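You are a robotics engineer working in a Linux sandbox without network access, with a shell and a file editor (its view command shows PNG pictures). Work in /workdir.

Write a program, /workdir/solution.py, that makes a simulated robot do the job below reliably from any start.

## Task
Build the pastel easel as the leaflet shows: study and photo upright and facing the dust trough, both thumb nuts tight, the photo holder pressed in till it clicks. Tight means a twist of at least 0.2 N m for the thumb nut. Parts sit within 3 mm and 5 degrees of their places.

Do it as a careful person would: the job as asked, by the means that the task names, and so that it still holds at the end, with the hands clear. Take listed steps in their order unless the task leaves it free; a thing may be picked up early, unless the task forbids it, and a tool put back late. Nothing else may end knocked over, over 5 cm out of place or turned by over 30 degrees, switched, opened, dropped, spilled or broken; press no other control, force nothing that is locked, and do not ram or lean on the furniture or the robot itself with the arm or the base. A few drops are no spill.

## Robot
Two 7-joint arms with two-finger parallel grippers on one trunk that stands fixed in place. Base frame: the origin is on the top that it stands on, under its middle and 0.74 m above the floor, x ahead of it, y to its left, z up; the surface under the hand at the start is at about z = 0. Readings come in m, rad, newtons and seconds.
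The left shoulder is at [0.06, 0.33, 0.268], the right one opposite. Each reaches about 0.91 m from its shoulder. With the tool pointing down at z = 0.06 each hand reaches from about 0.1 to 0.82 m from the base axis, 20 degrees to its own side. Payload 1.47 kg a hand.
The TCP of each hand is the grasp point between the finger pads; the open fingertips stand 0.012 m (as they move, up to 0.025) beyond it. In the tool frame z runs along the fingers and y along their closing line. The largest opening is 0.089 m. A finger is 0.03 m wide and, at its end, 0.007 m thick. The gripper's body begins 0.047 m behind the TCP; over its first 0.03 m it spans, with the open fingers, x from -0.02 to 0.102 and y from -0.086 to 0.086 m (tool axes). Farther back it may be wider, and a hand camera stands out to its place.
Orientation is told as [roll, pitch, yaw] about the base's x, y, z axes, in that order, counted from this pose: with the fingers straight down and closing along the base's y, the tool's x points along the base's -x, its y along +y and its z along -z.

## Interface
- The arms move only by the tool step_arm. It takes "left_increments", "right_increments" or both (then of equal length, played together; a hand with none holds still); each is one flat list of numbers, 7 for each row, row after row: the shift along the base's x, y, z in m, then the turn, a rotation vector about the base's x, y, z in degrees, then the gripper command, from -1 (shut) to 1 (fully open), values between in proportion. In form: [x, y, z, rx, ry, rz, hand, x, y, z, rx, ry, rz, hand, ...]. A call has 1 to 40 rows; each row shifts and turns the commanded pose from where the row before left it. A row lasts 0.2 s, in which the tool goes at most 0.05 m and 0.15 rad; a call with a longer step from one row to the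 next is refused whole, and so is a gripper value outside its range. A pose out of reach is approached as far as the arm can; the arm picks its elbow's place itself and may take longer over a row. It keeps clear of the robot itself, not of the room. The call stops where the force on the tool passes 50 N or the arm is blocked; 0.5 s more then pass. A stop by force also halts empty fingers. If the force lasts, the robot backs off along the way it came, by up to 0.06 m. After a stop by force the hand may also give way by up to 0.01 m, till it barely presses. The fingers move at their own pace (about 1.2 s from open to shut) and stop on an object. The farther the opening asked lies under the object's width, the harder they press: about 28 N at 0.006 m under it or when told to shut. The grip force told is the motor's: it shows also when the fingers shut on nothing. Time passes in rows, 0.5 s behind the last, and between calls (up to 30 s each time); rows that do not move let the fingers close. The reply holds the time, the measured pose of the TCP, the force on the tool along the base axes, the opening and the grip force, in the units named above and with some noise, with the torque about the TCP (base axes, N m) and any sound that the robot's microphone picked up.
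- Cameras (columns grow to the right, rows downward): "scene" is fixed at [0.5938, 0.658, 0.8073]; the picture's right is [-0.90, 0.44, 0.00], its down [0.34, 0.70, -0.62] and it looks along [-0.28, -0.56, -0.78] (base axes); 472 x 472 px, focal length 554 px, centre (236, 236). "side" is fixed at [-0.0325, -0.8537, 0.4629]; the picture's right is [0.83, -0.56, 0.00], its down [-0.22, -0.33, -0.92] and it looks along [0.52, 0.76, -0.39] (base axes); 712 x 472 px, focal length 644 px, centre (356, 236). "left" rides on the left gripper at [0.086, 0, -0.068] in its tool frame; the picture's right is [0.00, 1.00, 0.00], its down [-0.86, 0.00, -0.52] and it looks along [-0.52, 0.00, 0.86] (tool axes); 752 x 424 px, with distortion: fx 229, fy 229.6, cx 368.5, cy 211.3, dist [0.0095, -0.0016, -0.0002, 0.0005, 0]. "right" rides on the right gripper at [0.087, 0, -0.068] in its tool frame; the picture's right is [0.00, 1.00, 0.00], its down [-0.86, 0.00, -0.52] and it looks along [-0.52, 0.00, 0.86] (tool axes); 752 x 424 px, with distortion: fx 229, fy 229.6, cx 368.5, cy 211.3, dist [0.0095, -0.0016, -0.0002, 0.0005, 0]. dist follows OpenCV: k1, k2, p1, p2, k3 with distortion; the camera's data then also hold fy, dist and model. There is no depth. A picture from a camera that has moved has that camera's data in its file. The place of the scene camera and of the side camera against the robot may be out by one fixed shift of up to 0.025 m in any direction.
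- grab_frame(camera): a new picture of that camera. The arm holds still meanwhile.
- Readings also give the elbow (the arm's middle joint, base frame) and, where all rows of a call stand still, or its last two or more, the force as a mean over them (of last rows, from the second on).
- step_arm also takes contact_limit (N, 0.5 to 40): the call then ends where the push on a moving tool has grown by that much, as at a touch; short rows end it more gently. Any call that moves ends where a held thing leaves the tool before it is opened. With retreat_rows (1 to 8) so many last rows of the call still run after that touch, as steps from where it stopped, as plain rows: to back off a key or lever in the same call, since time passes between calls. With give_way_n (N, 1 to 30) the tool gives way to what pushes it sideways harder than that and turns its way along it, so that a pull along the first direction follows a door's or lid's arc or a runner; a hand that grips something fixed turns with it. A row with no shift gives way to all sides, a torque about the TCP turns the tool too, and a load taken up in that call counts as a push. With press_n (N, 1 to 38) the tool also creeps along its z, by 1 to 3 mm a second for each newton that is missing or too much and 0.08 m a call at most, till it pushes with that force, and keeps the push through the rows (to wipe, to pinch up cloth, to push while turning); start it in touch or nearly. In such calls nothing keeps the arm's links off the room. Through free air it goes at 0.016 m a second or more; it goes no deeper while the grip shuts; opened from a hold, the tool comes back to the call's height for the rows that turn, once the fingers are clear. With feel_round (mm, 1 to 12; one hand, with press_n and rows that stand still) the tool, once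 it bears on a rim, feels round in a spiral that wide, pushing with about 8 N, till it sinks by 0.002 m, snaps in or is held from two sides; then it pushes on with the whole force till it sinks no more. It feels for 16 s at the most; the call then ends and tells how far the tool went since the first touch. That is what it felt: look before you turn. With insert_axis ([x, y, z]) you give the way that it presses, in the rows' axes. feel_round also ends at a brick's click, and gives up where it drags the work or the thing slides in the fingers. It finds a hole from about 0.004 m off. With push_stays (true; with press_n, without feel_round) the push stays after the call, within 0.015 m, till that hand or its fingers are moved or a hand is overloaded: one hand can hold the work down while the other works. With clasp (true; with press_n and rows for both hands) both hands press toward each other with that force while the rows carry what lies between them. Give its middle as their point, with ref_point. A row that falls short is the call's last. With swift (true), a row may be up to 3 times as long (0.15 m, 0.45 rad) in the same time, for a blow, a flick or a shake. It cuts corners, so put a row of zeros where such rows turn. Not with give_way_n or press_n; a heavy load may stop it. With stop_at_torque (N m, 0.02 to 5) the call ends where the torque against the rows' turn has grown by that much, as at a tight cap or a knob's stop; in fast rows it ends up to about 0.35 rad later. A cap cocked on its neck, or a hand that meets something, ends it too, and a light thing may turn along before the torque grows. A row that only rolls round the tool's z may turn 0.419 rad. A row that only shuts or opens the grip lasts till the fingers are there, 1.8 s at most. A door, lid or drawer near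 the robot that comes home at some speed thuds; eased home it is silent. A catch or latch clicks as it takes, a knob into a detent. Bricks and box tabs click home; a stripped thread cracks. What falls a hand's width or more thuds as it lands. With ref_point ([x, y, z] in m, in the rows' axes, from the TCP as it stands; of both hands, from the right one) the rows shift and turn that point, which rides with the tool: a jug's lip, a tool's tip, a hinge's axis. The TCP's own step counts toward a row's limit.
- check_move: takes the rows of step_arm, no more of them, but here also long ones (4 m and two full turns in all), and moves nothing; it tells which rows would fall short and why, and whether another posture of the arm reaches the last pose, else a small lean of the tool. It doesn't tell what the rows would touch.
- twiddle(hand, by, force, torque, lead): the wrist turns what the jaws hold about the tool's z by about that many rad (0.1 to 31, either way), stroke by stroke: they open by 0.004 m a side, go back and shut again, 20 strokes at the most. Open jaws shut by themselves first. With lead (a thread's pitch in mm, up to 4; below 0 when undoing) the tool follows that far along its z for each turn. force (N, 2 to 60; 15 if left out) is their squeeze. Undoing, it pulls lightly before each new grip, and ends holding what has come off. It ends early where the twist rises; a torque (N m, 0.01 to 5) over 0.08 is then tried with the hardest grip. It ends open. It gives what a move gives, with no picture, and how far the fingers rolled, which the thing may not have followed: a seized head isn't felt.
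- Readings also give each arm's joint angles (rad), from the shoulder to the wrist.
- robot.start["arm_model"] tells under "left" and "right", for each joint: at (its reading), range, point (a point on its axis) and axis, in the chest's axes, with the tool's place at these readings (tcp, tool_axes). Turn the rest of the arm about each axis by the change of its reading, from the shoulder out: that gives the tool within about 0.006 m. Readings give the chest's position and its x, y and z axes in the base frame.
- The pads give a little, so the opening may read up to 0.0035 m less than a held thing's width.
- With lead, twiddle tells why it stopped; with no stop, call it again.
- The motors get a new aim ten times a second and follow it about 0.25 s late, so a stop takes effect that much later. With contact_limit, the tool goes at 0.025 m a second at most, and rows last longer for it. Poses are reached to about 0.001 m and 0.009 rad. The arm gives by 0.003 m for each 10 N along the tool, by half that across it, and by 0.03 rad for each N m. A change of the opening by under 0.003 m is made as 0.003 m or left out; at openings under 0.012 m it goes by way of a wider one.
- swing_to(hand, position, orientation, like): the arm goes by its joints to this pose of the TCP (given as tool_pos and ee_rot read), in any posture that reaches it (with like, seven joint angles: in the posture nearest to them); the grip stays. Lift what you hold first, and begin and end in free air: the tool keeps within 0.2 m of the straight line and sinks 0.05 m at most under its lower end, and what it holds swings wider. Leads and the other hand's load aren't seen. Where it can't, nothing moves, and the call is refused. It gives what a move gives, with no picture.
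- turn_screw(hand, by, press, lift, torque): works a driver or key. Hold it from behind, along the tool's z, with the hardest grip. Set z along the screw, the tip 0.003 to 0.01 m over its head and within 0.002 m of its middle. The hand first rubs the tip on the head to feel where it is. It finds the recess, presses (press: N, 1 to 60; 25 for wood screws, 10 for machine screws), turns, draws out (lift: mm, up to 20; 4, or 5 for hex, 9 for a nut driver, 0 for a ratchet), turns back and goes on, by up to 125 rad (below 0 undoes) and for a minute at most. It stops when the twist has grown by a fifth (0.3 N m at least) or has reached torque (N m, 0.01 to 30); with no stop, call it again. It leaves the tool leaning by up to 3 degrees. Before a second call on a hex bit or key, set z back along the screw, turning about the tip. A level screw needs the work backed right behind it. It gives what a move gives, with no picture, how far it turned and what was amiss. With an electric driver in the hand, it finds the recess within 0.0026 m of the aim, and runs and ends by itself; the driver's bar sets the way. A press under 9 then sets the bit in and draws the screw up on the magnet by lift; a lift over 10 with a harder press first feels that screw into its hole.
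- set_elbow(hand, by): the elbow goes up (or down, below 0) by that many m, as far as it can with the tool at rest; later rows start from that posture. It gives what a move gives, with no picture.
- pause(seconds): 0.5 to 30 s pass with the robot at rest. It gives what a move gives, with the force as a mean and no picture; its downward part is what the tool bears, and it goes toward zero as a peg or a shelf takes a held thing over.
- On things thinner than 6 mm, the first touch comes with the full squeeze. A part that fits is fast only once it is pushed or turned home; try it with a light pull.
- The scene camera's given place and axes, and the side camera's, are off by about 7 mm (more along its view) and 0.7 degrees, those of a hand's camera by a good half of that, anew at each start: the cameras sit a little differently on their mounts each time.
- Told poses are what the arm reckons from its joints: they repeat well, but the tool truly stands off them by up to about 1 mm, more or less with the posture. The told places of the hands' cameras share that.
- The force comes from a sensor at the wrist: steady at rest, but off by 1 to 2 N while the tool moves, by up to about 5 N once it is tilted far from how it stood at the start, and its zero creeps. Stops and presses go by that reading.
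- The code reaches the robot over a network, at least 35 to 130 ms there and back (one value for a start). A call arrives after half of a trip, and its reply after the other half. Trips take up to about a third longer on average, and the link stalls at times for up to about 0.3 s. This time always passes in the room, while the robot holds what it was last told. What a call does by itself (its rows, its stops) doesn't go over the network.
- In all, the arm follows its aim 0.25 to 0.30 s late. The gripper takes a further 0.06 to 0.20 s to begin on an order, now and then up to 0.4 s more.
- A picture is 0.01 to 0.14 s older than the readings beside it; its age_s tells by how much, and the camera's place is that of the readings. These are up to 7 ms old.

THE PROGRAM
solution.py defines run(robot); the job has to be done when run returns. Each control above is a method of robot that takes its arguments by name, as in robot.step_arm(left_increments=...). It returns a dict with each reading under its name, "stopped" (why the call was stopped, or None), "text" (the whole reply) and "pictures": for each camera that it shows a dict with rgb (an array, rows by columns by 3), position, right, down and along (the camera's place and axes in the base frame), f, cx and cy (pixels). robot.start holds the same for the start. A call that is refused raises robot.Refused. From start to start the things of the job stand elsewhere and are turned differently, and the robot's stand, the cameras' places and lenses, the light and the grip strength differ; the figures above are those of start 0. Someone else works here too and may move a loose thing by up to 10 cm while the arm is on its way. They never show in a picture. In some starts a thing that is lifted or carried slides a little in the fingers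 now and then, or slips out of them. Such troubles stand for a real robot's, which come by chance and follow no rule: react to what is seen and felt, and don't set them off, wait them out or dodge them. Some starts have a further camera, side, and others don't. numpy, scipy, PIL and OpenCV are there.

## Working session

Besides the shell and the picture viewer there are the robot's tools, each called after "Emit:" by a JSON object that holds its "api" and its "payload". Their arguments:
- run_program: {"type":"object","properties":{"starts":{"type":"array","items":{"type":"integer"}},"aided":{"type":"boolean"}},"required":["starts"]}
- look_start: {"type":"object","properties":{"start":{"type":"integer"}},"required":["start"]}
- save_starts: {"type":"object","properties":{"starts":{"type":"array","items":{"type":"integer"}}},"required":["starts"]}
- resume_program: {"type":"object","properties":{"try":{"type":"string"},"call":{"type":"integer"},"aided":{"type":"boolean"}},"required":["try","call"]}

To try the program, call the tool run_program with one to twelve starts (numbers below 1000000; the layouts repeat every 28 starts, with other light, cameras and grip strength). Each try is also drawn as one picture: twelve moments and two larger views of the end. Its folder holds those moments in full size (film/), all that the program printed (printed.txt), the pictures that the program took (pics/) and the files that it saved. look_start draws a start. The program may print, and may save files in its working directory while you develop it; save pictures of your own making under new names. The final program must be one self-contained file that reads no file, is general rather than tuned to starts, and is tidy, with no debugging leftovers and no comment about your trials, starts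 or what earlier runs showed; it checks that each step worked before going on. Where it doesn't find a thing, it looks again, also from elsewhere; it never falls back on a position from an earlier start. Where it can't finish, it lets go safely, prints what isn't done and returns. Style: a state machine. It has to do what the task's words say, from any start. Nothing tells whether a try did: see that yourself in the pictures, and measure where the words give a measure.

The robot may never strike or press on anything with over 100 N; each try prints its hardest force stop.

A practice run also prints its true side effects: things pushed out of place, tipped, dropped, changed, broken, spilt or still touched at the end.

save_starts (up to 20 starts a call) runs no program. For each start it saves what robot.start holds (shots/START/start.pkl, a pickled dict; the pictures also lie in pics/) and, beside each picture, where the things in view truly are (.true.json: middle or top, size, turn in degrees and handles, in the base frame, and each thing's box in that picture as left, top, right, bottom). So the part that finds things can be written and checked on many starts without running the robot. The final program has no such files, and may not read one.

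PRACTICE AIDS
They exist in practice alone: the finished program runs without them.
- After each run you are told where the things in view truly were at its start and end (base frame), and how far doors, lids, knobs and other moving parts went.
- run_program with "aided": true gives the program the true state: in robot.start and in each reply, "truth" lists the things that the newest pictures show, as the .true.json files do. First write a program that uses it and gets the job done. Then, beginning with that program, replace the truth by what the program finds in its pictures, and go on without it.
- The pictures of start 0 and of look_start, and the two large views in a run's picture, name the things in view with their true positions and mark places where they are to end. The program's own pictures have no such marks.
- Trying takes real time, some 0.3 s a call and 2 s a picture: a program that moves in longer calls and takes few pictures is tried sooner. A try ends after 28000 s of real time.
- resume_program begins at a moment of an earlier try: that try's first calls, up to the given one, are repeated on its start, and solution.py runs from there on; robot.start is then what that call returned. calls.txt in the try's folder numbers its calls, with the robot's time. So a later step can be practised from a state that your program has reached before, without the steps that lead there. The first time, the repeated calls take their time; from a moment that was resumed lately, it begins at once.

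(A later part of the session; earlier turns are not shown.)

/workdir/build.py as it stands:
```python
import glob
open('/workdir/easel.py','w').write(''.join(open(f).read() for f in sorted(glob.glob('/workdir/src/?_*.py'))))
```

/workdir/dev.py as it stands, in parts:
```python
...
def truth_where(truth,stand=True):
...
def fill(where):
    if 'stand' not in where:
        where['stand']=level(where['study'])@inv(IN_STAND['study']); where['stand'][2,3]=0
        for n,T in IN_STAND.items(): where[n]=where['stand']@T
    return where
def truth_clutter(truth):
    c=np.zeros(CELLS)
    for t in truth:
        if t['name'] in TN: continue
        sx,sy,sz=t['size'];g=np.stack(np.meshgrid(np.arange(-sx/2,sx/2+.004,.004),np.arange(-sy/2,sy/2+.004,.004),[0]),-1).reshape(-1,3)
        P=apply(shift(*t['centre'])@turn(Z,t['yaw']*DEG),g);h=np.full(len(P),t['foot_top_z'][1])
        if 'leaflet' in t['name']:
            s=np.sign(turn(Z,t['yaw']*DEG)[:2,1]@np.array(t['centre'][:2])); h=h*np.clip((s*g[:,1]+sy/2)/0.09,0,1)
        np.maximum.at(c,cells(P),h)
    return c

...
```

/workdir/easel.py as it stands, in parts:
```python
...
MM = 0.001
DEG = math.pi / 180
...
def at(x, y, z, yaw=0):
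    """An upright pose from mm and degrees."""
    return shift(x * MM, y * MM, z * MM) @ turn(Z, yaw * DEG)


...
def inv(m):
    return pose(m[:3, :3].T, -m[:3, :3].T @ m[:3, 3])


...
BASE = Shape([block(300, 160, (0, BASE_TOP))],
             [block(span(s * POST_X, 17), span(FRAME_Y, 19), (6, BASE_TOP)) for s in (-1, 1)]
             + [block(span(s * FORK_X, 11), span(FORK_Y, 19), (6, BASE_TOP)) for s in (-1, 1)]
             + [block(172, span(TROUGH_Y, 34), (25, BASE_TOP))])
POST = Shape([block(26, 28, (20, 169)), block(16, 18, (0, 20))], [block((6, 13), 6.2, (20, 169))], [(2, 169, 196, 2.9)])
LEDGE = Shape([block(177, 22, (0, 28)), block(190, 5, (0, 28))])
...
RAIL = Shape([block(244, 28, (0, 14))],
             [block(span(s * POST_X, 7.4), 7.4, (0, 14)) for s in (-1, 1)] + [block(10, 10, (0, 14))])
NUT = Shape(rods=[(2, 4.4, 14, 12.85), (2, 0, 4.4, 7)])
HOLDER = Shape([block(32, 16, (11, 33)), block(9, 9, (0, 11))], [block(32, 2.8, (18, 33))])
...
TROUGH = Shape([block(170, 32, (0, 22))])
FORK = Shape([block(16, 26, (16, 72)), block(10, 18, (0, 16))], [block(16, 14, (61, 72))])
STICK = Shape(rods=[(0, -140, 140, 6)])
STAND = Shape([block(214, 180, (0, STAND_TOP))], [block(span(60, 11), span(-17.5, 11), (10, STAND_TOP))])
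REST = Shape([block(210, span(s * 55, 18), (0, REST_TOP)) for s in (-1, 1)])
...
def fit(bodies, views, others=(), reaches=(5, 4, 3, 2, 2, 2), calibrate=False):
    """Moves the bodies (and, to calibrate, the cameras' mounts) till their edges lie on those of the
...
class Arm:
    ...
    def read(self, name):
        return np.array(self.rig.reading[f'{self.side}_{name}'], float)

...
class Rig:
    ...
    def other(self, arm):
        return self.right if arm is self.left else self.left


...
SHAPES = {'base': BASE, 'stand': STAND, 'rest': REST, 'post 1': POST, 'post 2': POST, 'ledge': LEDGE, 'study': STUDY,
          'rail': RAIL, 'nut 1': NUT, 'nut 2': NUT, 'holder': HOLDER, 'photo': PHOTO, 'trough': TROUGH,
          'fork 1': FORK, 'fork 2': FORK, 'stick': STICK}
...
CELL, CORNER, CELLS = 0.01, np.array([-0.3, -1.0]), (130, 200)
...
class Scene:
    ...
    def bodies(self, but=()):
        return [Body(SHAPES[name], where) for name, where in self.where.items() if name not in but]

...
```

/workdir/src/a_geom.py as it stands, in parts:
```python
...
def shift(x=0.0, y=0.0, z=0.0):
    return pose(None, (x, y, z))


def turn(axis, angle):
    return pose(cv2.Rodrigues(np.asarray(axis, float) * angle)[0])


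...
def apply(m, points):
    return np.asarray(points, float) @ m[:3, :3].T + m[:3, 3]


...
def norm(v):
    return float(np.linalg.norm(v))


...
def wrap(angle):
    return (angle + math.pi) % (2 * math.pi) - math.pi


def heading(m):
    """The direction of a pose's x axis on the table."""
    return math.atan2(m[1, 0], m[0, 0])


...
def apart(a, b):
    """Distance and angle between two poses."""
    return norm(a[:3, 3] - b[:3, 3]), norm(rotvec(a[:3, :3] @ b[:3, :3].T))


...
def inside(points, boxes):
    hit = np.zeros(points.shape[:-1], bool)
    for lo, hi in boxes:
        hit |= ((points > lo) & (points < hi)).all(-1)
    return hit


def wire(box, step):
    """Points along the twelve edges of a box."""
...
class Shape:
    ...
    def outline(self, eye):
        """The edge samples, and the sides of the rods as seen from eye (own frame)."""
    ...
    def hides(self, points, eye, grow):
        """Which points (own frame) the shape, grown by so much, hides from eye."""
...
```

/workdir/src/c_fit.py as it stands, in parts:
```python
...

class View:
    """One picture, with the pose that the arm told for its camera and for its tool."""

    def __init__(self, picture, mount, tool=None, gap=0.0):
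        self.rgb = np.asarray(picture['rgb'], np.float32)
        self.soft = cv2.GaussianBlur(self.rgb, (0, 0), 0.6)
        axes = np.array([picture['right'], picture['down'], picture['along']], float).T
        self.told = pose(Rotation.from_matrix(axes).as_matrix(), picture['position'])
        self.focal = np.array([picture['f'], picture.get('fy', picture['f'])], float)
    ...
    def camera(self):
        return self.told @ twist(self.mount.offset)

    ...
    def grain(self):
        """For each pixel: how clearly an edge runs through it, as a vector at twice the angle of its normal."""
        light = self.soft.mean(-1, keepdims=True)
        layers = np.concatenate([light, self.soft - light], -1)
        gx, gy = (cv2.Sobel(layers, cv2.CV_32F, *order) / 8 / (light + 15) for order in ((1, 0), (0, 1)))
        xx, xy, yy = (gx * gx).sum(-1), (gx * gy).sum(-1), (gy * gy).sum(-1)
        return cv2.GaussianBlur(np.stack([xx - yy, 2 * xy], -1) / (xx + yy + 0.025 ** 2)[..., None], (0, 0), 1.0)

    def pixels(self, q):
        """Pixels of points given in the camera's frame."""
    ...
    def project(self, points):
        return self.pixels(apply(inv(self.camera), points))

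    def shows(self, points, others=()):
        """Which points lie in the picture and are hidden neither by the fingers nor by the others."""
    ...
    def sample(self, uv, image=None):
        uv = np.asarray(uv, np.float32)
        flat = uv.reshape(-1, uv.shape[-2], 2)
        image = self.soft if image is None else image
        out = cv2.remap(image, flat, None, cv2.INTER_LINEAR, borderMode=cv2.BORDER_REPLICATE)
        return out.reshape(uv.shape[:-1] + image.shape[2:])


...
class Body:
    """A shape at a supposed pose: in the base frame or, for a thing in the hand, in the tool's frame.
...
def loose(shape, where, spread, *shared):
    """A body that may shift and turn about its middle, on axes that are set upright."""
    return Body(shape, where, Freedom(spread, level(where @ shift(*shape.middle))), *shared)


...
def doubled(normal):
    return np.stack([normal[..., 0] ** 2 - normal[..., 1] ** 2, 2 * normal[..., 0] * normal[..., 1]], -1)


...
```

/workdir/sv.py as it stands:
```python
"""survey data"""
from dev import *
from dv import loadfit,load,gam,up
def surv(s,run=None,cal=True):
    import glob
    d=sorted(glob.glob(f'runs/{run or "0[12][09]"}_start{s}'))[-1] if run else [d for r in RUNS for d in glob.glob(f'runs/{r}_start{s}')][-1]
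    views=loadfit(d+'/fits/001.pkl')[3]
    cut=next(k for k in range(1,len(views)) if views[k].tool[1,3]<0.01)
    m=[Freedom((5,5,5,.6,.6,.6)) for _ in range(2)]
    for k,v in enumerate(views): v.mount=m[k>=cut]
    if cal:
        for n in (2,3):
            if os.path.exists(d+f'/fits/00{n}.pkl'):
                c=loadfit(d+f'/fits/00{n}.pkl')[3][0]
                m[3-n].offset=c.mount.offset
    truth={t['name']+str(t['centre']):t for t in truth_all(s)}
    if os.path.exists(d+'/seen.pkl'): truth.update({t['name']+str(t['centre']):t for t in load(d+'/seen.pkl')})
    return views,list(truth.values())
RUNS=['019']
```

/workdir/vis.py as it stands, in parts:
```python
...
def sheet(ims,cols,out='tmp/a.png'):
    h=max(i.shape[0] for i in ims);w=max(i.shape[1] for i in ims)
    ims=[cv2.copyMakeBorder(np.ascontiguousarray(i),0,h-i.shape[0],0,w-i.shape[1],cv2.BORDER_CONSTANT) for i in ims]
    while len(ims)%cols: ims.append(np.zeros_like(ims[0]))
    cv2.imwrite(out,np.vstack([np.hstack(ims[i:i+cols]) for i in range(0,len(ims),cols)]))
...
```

```bash
cd /workdir
cat > src/d_find.py <<'E'


# ---------------------------------------------------------------- seeing: finding shapes on the table

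WORKPLACE = np.array([(0.04, -0.72), (0.66, 0.72)])
LIGHT_WOOD, DARK_WOOD, BLUE_GREY = (0.08, -0.1, 0.15), (0.08, 0.07, -0.35), (-0.21, 0.31, 0.1)
TONES = {BASE: LIGHT_WOOD, LEDGE: LIGHT_WOOD, FORK: LIGHT_WOOD, RAIL: DARK_WOOD, POST: DARK_WOOD, STAND: BLUE_GREY,
         REST: BLUE_GREY, TROUGH: (-0.17, 0.23, 0.7), STICK: (0.5, 0.2, -0.2), HOLDER: (-0.17, 0.25, -0.8), NUT: (0.1, -0.75, -0.1)}


def tone(rgb):
    """Colours as logarithms: of red to green, of blue to green, and of the brightness."""
    rgb = np.maximum(rgb, 2)
    return np.log(np.stack([rgb[..., 0] / rgb[..., 1], rgb[..., 2] / rgb[..., 1], rgb.mean(-1)], -1))


def likeness(shape, tones):
    """How well tones, taken against the table's, suit a shape's colour: from 0 to 1."""
    own = np.array(TONES.get(shape, (0, 0, 0)), np.float32)
    spread = np.float32([0.04, 0.05, 0.3] + 0.2 * np.abs(own) if shape in TONES else [np.inf] * 3)
    return np.exp(-0.5 * (((tones - own) / spread) ** 2).sum(-1))


def lattice(corners, pitch, height):
    """The middles of the squares that tile a level rectangle, as rows (x) and columns (y) of points."""
    x, y = (lo + pitch * (np.arange(round((hi - lo) / pitch)) + 0.5) for lo, hi in np.transpose(corners))
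    return np.stack(np.broadcast_arrays(x[:, None], y, height), -1)


def table_tones(views):
    """The tone in which each camera shows the table."""
    points, colours = lattice([(0.12, -0.55), (0.52, 0.55)], 0.008, 0.0).reshape(-1, 3), {}
    for view in views:
        colours.setdefault(view.mount, []).append(view.sample(view.project(points)[None])[0][view.shows(points)])
    return {mount: tone(np.median(np.concatenate(seen), 0)) for mount, seen in colours.items()}


def lying(shape, attitude, floor):
    """The pose of a shape that rests, turned by an attitude, on a floor; its middle is over the origin."""
    x, y, _ = apply(attitude, shape.middle)
    return shift(-x, -y, floor - apply(attitude, shape.coarse)[:, 2].min()) @ attitude


def stencil(shape, where, pitch):
    """A picture of a lying shape from above, with its upper edges in two channels and its face in a third,
    and the height of those edges."""
    half = int(shape.radius / pitch) + 2
    eye = apply(inv(where), 5 * Z)
    rows = shape.outline(eye)
    points, along = apply(where, rows[:, 0]), rows[:, 1] @ where[:3, :3].T
    keep = (np.abs(along[:, 2]) < 0.5) & (points[:, 2] > apply(where, shape.middle)[2] - MM)
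    keep &= ~shape.hides(rows[:, 0], eye, -0.02 * MM)
    picture = np.zeros((2 * half + 1, 2 * half + 1, 3), np.float32)
    np.add.at(picture[..., :2], tuple((points[keep, :2].T / pitch).round().astype(int) + half), -doubled(along[keep]) / keep.sum())
    ground = lattice(np.outer((-1, 1), (1, 1)) * (half + 0.5) * pitch, pitch, -MM).reshape(-1, 3)
    face = shape.hides(apply(inv(where), ground), eye, -MM).reshape(picture.shape[:2])
    picture[..., 2] = face / face.sum()
    return picture, np.median(points[keep, 2])


class Chart:
    """A stretch of the table as seen from above, pieced together from pictures; known bodies hide what is behind them."""

    def __init__(self, views, corners=WORKPLACE, pitch=2.5 * MM, known=()):
        self.views, self.pitch, self.known = views, pitch, list(known)
        size = np.ceil((corners[1] - corners[0]) / (4 * pitch)) * 4 * pitch
        self.corners = np.array([corners[0], corners[0] + size])
        self.tables, self.layers = table_tones(views), {}

    def layer(self, height):
        """The grain and the tones of whatever lies at a height."""
        step = round(height / (2 * self.pitch))
        if step not in self.layers:
            points = lattice(self.corners, 4 * self.pitch, 2 * self.pitch * step)
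            total, weights = 0, 1e-3
            for view in self.views:
                near = (0.4 / np.linalg.norm(points - view.camera[:3, 3], axis=-1)) ** 6
                shown = view.shows(points.reshape(-1, 3), self.known).reshape(near.shape)
                maps = cv2.resize(np.dstack([view.project(points), near * shown]).astype(np.float32), None, fx=4, fy=4)
                colours = view.sample(maps[..., :2])
                seen = np.dstack([grain(colours) * np.float32([-1, 1]), tone(colours) - self.tables[view.mount]])
                total, weights = total + seen * maps[..., 2:], weights + maps[..., 2:]
            self.layers[step] = np.float32(total / weights)
        return self.layers[step]

    def matches(self, shape, where, count):
        """The best places and headings for a shape that lies as at where, each with its score."""
        picture, height = stencil(shape, where, self.pitch)
        layer = self.layer(height)
        maps = layer[..., 0].copy(), layer[..., 1].copy(), likeness(shape, layer[..., 2:])
        yaws = np.linspace(0, 2 * math.pi, 4 * max(6, round(0.55 * shape.radius / self.pitch)), endpoint=False)
        found = []
        for yaw in yaws:
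            spin = cv2.getRotationMatrix2D((len(picture) // 2,) * 2, yaw / DEG, 1)
            turned = cv2.warpAffine(picture, spin, picture.shape[:2]) @ np.float32(turn(Z, -2 * yaw)[:3, :3])
            a, b, colour = (cv2.filter2D(m, -1, turned[..., k], borderType=cv2.BORDER_CONSTANT) for k, m in enumerate(maps))
            scores = (a + b) * (0.1 + colour)
            for _ in range(2):
                i, j = np.unravel_index(scores.argmax(), scores.shape)
                found.append((scores[i, j], shift(*self.corners[0] + (i + 0.5, j + 0.5) * np.array(self.pitch)) @ turn(Z, yaw) @ where))
                cv2.circle(scores, (int(j), int(i)), 10, -1, -1)
        best = []
        for score, place in sorted(found, key=lambda match: -match[0]):
            if all(apart(place, other)[0] > 0.02 or apart(place, other)[1] > 25 * DEG for _, other in best):
                best.append((score, place))
        return best[:count]
E
python - <<'E'
def sub(f,a,b):
    s=open(f).read(); assert s.count(a)==1,(f,a,s.count(a)); open(f,'w').write(s.replace(a,b))
sub('/workdir/src/c_fit.py','''        """For each pixel: how clearly an edge runs through it, as a vector at twice the angle of its normal."""
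        light = self.soft.mean(-1, keepdims=True)
        layers = np.concatenate([light, self.soft - light], -1)
        gx, gy = (cv2.Sobel(layers, cv2.CV_32F, *order) / 8 / (light + 15) for order in ((1, 0), (0, 1)))
        xx, xy, yy = (gx * gx).sum(-1), (gx * gy).sum(-1), (gy * gy).sum(-1)
        return cv2.GaussianBlur(np.stack([xx - yy, 2 * xy], -1) / (xx + yy + 0.025 ** 2)[..., None], (0, 0), 1.0)
''','''        return grain(self.soft)
''')
sub('/workdir/src/c_fit.py','''class View:''','''def grain(rgb):
    """For each pixel: how clearly an edge runs through it, as a vector at twice the angle of its normal."""
    light = rgb.mean(-1, keepdims=True)
    layers = np.concatenate([light, rgb - light], -1)
    gx, gy = (cv2.Sobel(layers, cv2.CV_32F, *order) / 8 / (light + 15) for order in ((1, 0), (0, 1)))
    xx, xy, yy = (np.einsum('ijk,ijk->ij', a, b) for a, b in ((gx, gx), (gx, gy), (gy, gy)))
    return cv2.GaussianBlur(np.stack([xx - yy, 2 * xy], -1) / (xx + yy + 0.025 ** 2)[..., None], (0, 0), 1.0)


class View:''')
E
python build.py; cat > t_find.py <<'E'
from sv import *
def e(w,W,n):
    m=apply(w,SHAPES[n].middle)-apply(W[n],SHAPES[n].middle)
    return f"({norm(m[:2])/MM:.0f}mm {wrap(heading(w)-heading(W[n]))/DEG:.0f}°)"
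for s in map(int,sys.argv[1:]):
    V,T=surv(s,cal=False);W=fill(truth_where(T));t=time.time()
    c=Chart(V)
    print(s,'base',[f'{sc:.2f}'+e(w,W,'base') for sc,w in c.matches(BASE,lying(BASE,np.eye(4),0),4)],f'{time.time()-t:.1f}s')
    V,T=surv(s);c=Chart(V)
    for n in('stand','rest','stick','trough','rail','ledge','holder'):
        t=time.time();sh=SHAPES[n]
        w=lying(sh,turn(X,90*DEG) if n=='holder' else np.eye(4),0 if n in('stand','rest','holder') else 0.008)
        print('  ',n,[f'{sc:.2f}'+e(w,W,n) for sc,w in c.matches(sh,w,4)],f'{time.time()-t:.1f}s')
E
python t_find.py 0 4 7
```

```text
0 base ['0.51(3mm -0°)', '0.33(3mm -180°)', '0.20(35mm -0°)', '0.20(22mm -12°)'] 3.8s
   stand ['0.24(1mm 0°)', '0.23(1mm -180°)', '0.16(21mm -3°)', '0.14(24mm -180°)'] 3.8s
   rest ['0.16(603mm -25°)', '0.16(603mm 155°)', '0.12(604mm -19°)', '0.12(604mm 161°)'] 3.2s
   stick ['0.44(4mm 178°)', '0.44(4mm -2°)', '0.38(23mm 178°)', '0.38(23mm -2°)'] 4.0s
   trough ['0.62(1mm 2°)', '0.62(1mm -178°)', '0.33(27mm 2°)', '0.33(27mm -178°)'] 1.9s
   rail ['0.34(2mm 1°)', '0.34(2mm -179°)', '0.23(25mm 1°)', '0.23(25mm -179°)'] 3.3s
   ledge ['0.53(3mm 179°)', '0.53(3mm -1°)', '0.41(145mm 21°)', '0.41(233mm 21°)'] 2.3s
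   holder ['0.28(2mm -3°)', '0.24(12mm 177°)', '0.15(725mm 117°)', '0.14(1mm 87°)'] 0.5s
4 base ['0.36(4mm -1°)', '0.28(7mm 179°)', '0.22(23mm -3°)', '0.19(30mm 177°)'] 3.6s
   stand ['0.25(0mm 1°)', '0.24(0mm -179°)', '0.14(25mm 1°)', '0.14(25mm -179°)'] 3.8s
   rest ['0.20(611mm -31°)', '0.20(611mm 149°)', '0.18(1mm -1°)', '0.18(1mm 179°)'] 3.1s
   stick ['0.34(1mm -1°)', '0.34(1mm 179°)', '0.28(26mm -1°)', '0.28(26mm 179°)'] 3.9s
   trough ['0.47(4mm 0°)', '0.47(4mm -180°)', '0.25(22mm -180°)', '0.25(22mm 0°)'] 1.7s
   rail ['0.34(2mm 179°)', '0.34(2mm -1°)', '0.21(25mm 179°)', '0.21(25mm -1°)'] 3.1s
   ledge ['0.46(1mm -0°)', '0.46(1mm 180°)', '0.44(318mm -172°)', '0.44(318mm 8°)'] 2.3s
   holder ['0.34(2mm -1°)', '0.21(13mm 179°)', '0.17(2mm 89°)', '0.17(2mm -91°)'] 0.5s
7 base ['0.50(1mm -0°)', '0.32(3mm 180°)', '0.21(24mm -3°)', '0.21(26mm -0°)'] 3.7s
   stand ['0.23(2mm -1°)', '0.21(2mm 179°)', '0.14(19mm -4°)', '0.13(24mm 179°)'] 3.9s
   rest ['0.15(620mm 18°)', '0.15(620mm -162°)', '0.12(27mm -76°)', '0.12(27mm 104°)'] 3.4s
   stick ['0.42(3mm -179°)', '0.42(3mm 1°)', '0.35(24mm 1°)', '0.35(24mm -179°)'] 4.2s
   trough ['0.59(1mm -178°)', '0.59(1mm 2°)', '0.30(26mm -178°)', '0.30(26mm 2°)'] 1.9s
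   rail ['0.36(2mm 1°)', '0.36(2mm -179°)', '0.23(26mm 1°)', '0.23(26mm -179°)'] 3.3s
   ledge ['0.47(181mm 104°)', '0.47(181mm -76°)', '0.47(301mm 108°)', '0.47(301mm -72°)'] 2.3s
   holder ['0.32(0mm -7°)', '0.22(15mm 173°)', '0.21(3mm 83°)', '0.19(3mm -82°)'] 0.6s
```

```bash
cd /workdir && python - <<'E'
f='/workdir/src/d_find.py'
s=open(f).read()
s=s[:s.index('class Chart:')]+'''class Chart:
    """A stretch of the table as seen from above, pieced together from pictures."""

    def __init__(self, views, corners=WORKPLACE, pitch=2.5 * MM, screens=()):
        self.views, self.pitch, self.screens = views, pitch, list(screens)
        size = np.ceil((corners[1] - corners[0]) / (4 * pitch)) * 4 * pitch
        self.corners = np.array([corners[0], corners[0] + size])
        self.tables, self.layers = table_tones(views), {}

    def layer(self, height):
        """The grain and the tones of whatever lies at a height."""
        step = round(height / (2 * self.pitch))
        if step not in self.layers:
            points = lattice(self.corners, 4 * self.pitch, 2 * self.pitch * step)
            total, weights = 0, 1e-3
            for view in self.views:
                near = (0.4 / np.linalg.norm(points - view.camera[:3, 3], axis=-1)) ** 6
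                shown = view.shows(points.reshape(-1, 3), self.screens).reshape(near.shape)
                maps = cv2.resize(np.dstack([view.project(points), near * shown]).astype(np.float32), None, fx=4, fy=4)
                colours = view.sample(maps[..., :2])
                seen = np.dstack([grain(colours) * np.float32([-1, 1]), tone(colours) - self.tables[view.mount]])
                total, weights = total + seen * maps[..., 2:], weights + maps[..., 2:]
            self.layers[step] = np.float32(total / weights)
        return self.layers[step]

    def vacant(self, height, known):
        """Where none of the known bodies is at a height."""
        points = lattice(self.corners, 2 * self.pitch, height)
        free = np.ones(points.shape[:2], np.float32)
        for body in known:
            free *= ~inside(apply(inv(body.pose), points), body.shape.hull)
        return cv2.resize(free, None, fx=2, fy=2)

    def matches(self, shape, where, known):
        """Likely places and headings for a shape that lies as at where, each with its score."""
        picture, height = stencil(shape, where, self.pitch)
        layer, free = self.layer(height), self.vacant(apply(where, shape.middle)[2], known)
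        maps = layer[..., 0].copy(), layer[..., 1].copy(), likeness(shape, layer[..., 2:]) * free
        soft = cv2.GaussianBlur(picture, (0, 0), 2)
        halves = 1 if np.abs(soft - soft[::-1, ::-1]).sum() < 0.08 * np.abs(soft).sum() else 2
        for yaw in np.linspace(0, halves * math.pi, halves * 2 * max(6, round(0.55 * shape.radius / self.pitch)), endpoint=False):
            spin = cv2.getRotationMatrix2D((len(picture) // 2,) * 2, yaw / DEG, 1)
            turned = cv2.warpAffine(picture, spin, picture.shape[:2]) @ np.float32(turn(Z, -2 * yaw)[:3, :3])
            a, b, colour = (cv2.filter2D(m, -1, turned[..., k], borderType=cv2.BORDER_CONSTANT) for k, m in enumerate(maps))
            scores = (a + b) * (0.1 + colour)
            for _ in range(2):
                i, j = np.unravel_index(scores.argmax(), scores.shape)
                yield scores[i, j], shift(*self.corners[0] + np.array([i + 0.5, j + 0.5]) * self.pitch) @ turn(Z, yaw) @ where
                cv2.circle(scores, (int(j), int(i)), 10, -1, -1)

    def candidates(self, shape, lyings, known, count=4):
        """The best few matches of a shape that differ from each other."""
        best = []
        for score, place in sorted((m for where in lyings for m in self.matches(shape, where, known)), key=lambda m: -m[0]):
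            if len(best) < count and all(apart(place, other)[0] > 0.012 or apart(place, other)[1] > 25 * DEG for _, other in best):
                best.append((score, place))
        return best

    def nearest(self, point, count=6):
        """The views that show a point from closest by."""
        showing = [view for view in self.views if view.shows(point[None], self.screens)[0]]
        return sorted(showing, key=lambda view: norm(view.camera[:3, 3] - point))[:count]

    def find(self, shape, lyings, known, spread):
        """The best body of a shape, fitted to the pictures, and its merit."""
        found = []
        for score, place in self.candidates(shape, lyings, known):
            body = loose(shape, place, spread)
            fit([body], self.nearest(apply(place, shape.middle)), known, (4, 4, 3, 3, 2, 2))
            found.append((body, score * body.support))
        return max(found, key=lambda pair: pair[1])


def bare_pixels(view, table, known):
    """Where a picture shows the bare table, or one of the known bodies."""
    off = tone(cv2.GaussianBlur(view.rgb, (0, 0), 1.5)) - table
    bare = np.uint8((np.hypot(off[..., 0], off[..., 1]) < 0.15) & (np.abs(off[..., 2] + 0.2) < 0.9))
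    for body in known:
        for box in body.shape.hull:
            corners = apply(inv(view.camera) @ body.pose, wire(box + [[-5 * MM], [5 * MM]], 1.0))
            if corners[:, 2].min() > 0.05:
                cv2.fillConvexPoly(bare, cv2.convexHull(view.pixels(corners).round().astype(np.int32)), 1)
    _, labels, stats, _ = cv2.connectedComponentsWithStats(cv2.morphologyEx(bare, cv2.MORPH_OPEN, np.ones((5, 5))))
    return np.float32(bare * (stats[labels, cv2.CC_STAT_AREA] > 4000))


def clutter_heights(views, known, corners, pitch, most=0.28):
    """How high unknown things stand in each cell, at the most: whatever the table is seen through is free."""
    tables, ground = table_tones(views), lattice(corners, pitch, 0.0)
    heights = np.arange(0, most, 0.02)
    points = ground + heights[:, None, None, None] * Z
    through, looks = np.zeros(points.shape[:-1]), np.zeros(ground.shape[:-1])
    for view in views:
        bare = bare_pixels(view, tables[view.mount], known)
        ahead = (points - view.camera[:3, 3]) @ view.camera[:3, 2] > 0.02
        through += ahead * cv2.remap(bare, np.float32(view.project(points)).reshape(-1, ground.shape[1], 2), None,
                                     cv2.INTER_NEAREST).reshape(ahead.shape)
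        looks += view.shows(ground.reshape(-1, 3)).reshape(looks.shape)
    return through, looks, heights
'''
open(f,'w').write(s)
E
python build.py; cat > t_clut.py <<'E'
from sv import *
ims=[]
for s in map(int,sys.argv[1:]):
    V,T=surv(s);W=fill(truth_where(T));t=time.time()
    known=[Body(SHAPES[n],w) for n,w in W.items()]
    corners=np.array([CORNER,CORNER+np.array(CELLS)*CELL])
    through,looks,hs=clutter_heights(V,known,corners,CELL)
    print(time.time()-t)
    tc=truth_clutter(T)
    frac=through[0]/np.maximum(looks,1)
    top=((through<1)*(hs[:,None,None]+0.02)).max(0)
    first=hs[np.argmax(np.concatenate([through[:-1]>=2,np.ones_like(through[:1],bool)]),0)]
    def im(a): return cv2.resize(cv2.applyColorMap(np.uint8(np.clip(a,0,1)*255)[20:115][::-1,::-1],cv2.COLORMAP_TURBO),None,fx=2,fy=2,interpolation=0)
    ims+=[im(tc/0.28),im(frac),im(top/0.28),im(first/0.28)]
sheet(ims,4)
E
python t_clut.py 0 2 5 7 8
```

```text
1.2623083591461182
1.302213191986084
1.1056079864501953Traceback (most recent call last):
  File "/workdir/t_clut.py", line 9, in <module>
    tc=truth_clutter(T)
  File "/workdir/dev.py", line 37, in truth_clutter
    sx,sy,sz=t['size'];g=np.stack(np.meshgrid(np.arange(-sx/2,sx/2+.004,.004),np.arange(-sy/2,sy/2+.004,.004),[0]),-1).reshape(-1,3)
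             ~^^^^^^^^
KeyError: 'size'
```

View /workdir/tmp/a.png

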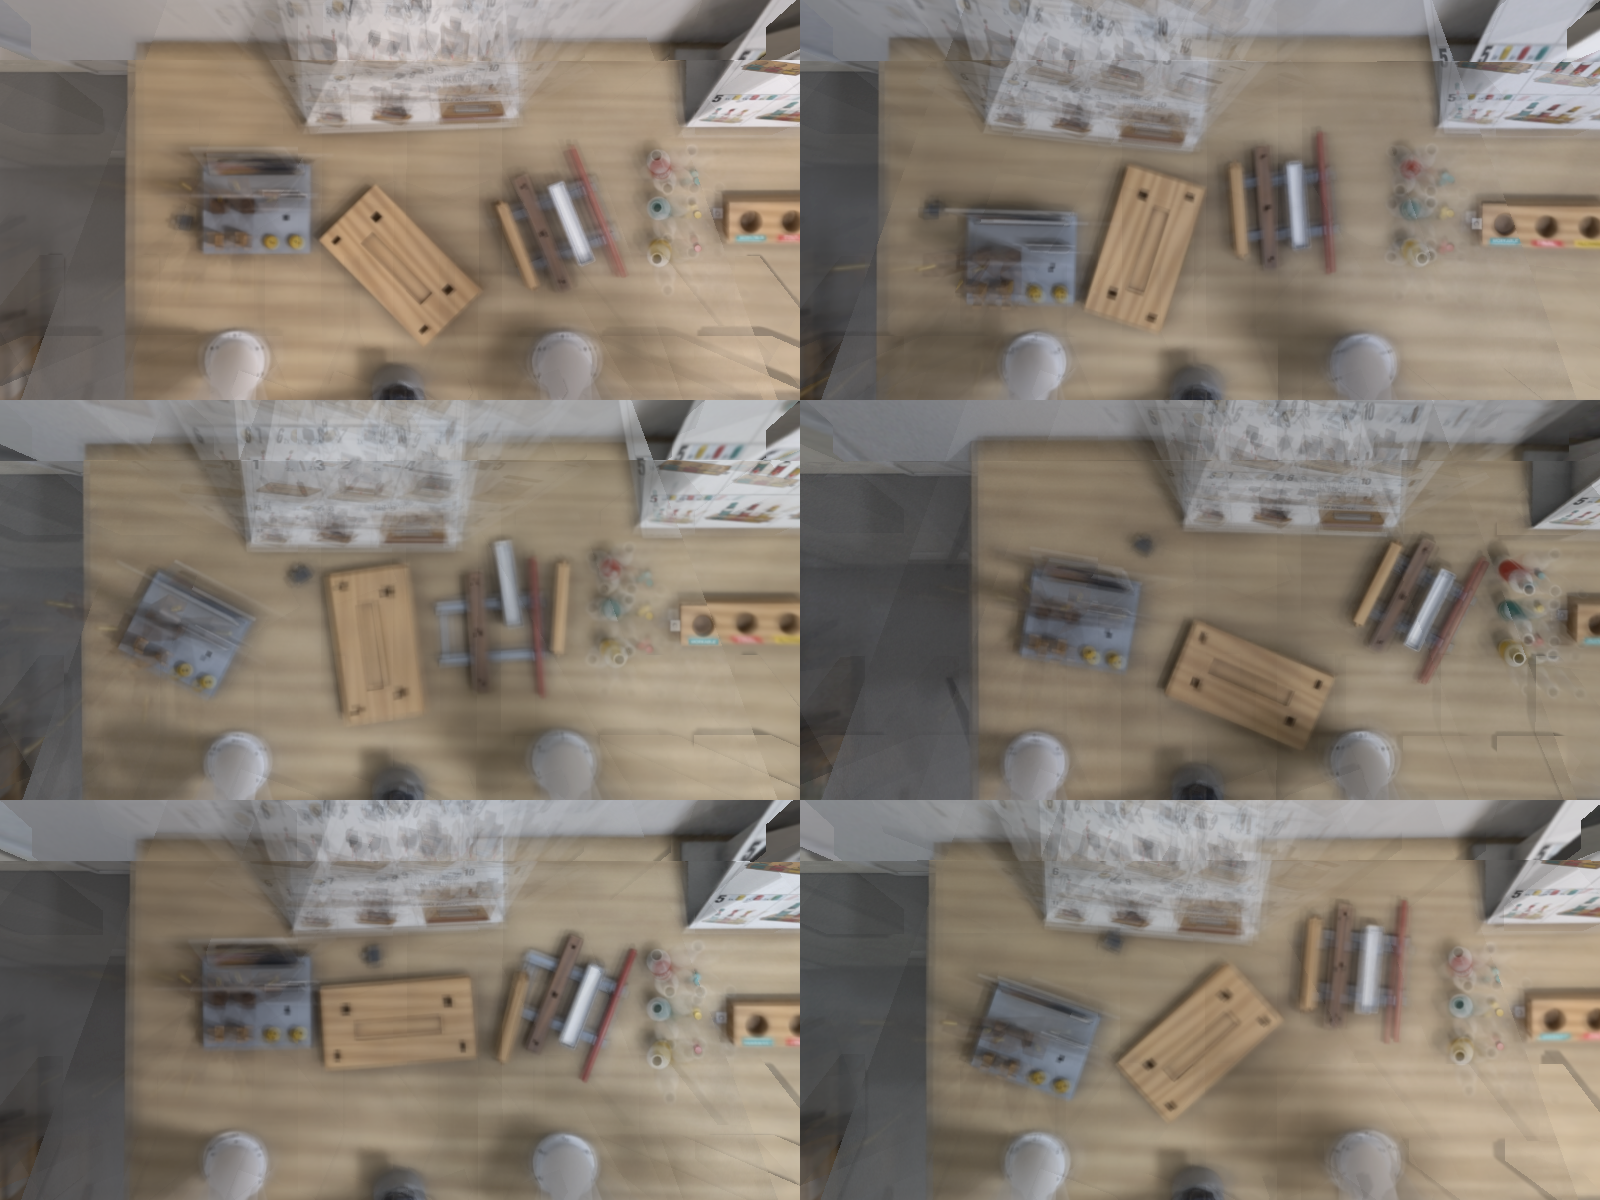

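```bash
cd /workdir && sed -i "s/        if t\['name'\] in TN: continue/        if t['name'] in TN or 'size' not in t: continue/" dev.py && python t_clut.py 0 2 5 7 8 && echo ok
```

```text
1.2665314674377441
1.2217459678649902
1.055875539779663
1.1951382160186768
1.066223382949829
ok
```

View /workdir/tmp/a.png

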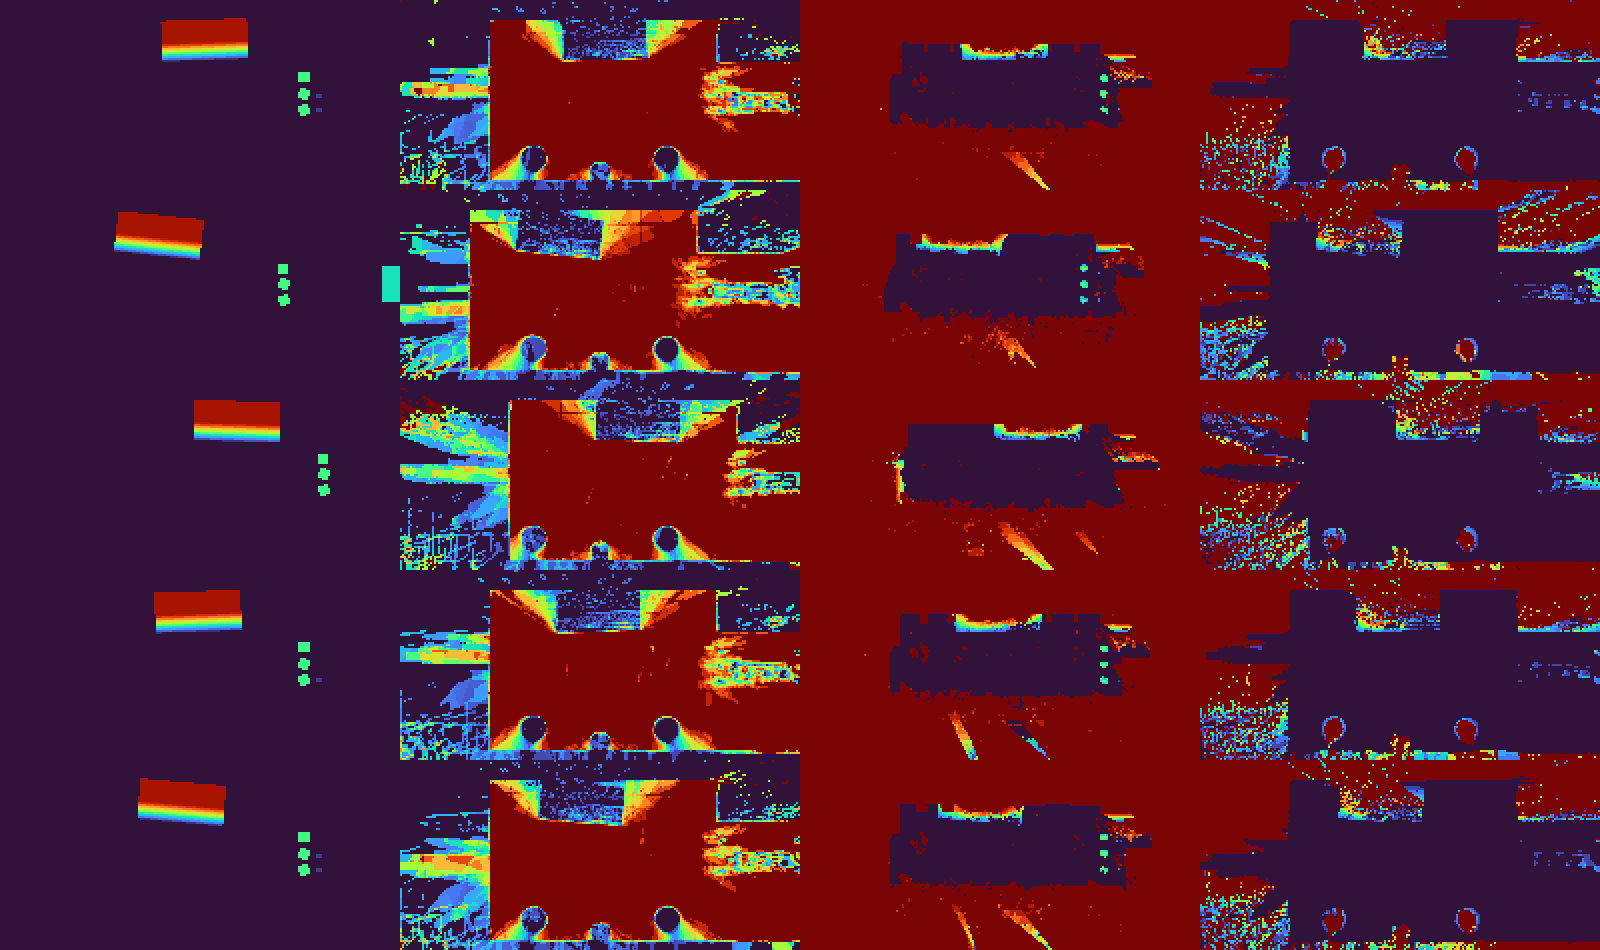

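```bash
cd /workdir && python - <<'E'
f='/workdir/src/d_find.py'
s=open(f).read()
s=s[:s.index('def clutter_heights')]+'''def clutter_heights(views, known, ground):
    """For points on the table's plane: how high unknown things may stand there, and whether the table is bare.
    Space that the table is seen through is free, and so is the space high over bare table."""
    tables, heights = table_tones(views), np.arange(0, TALLEST, 0.02)[:, None, None]
    points = ground + heights[..., None] * Z
    through, looks = np.zeros(points.shape[:-1]), np.zeros(ground.shape[:-1])
    for view in views:
        ahead = (points - view.camera[:3, 3]) @ view.camera[:3, 2] > 0.02
        uv = np.float32(view.project(points)).reshape(-1, ground.shape[1], 2)
        through += ahead * cv2.remap(bare_pixels(view, tables[view.mount], known), uv, None, cv2.INTER_NEAREST).reshape(ahead.shape)
        looks += view.shows(ground.reshape(-1, 3)).reshape(looks.shape)
    bare = through[0] / np.maximum(looks, 1)
    solid = (through == 0) & (bare < np.where(heights < TALLEST / 2, 0.95, 0.6))
    ahead = (ground[:, 0, 0] > 0.15) & (ground[:, 0, 0] < 0.5)
    solid &= (np.percentile(bare[ahead], 70, axis=0) > 0.8) & (ground[..., 0] > 0.15)
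    return (solid * (heights + 0.01)).max(0), bare > 0.8
'''
s=s.replace("LIGHT_WOOD, DARK_WOOD, BLUE_GREY =","TALLEST = 0.28\nLIGHT_WOOD, DARK_WOOD, BLUE_GREY =")
open(f,'w').write(s)
E
python build.py; cat > t_clut.py <<'E'
from sv import *
ims=[]
for s in map(int,sys.argv[1:]):
    V,T=surv(s);W=fill(truth_where(T))
    known=[Body(SHAPES[n],w) for n,w in W.items()]
    h,bare=clutter_heights(V,known,lattice([CORNER,CORNER+np.array(CELLS)*CELL],CELL,0.))
    tc=truth_clutter(T)
    def im(a):
        c=cv2.applyColorMap(np.uint8(np.clip(a/0.28,0,1)*255),cv2.COLORMAP_TURBO);c[(a==0)&~bare]=90
        return cv2.resize(c[30:110][::-1,::-1],None,fx=2,fy=2,interpolation=0)
    ims+=[im(tc),im(h)]
sheet(ims,4)
E
python t_clut.py 0 1 2 3 4 5 6 7 8 9 10 11
```

```text
(no output)
```

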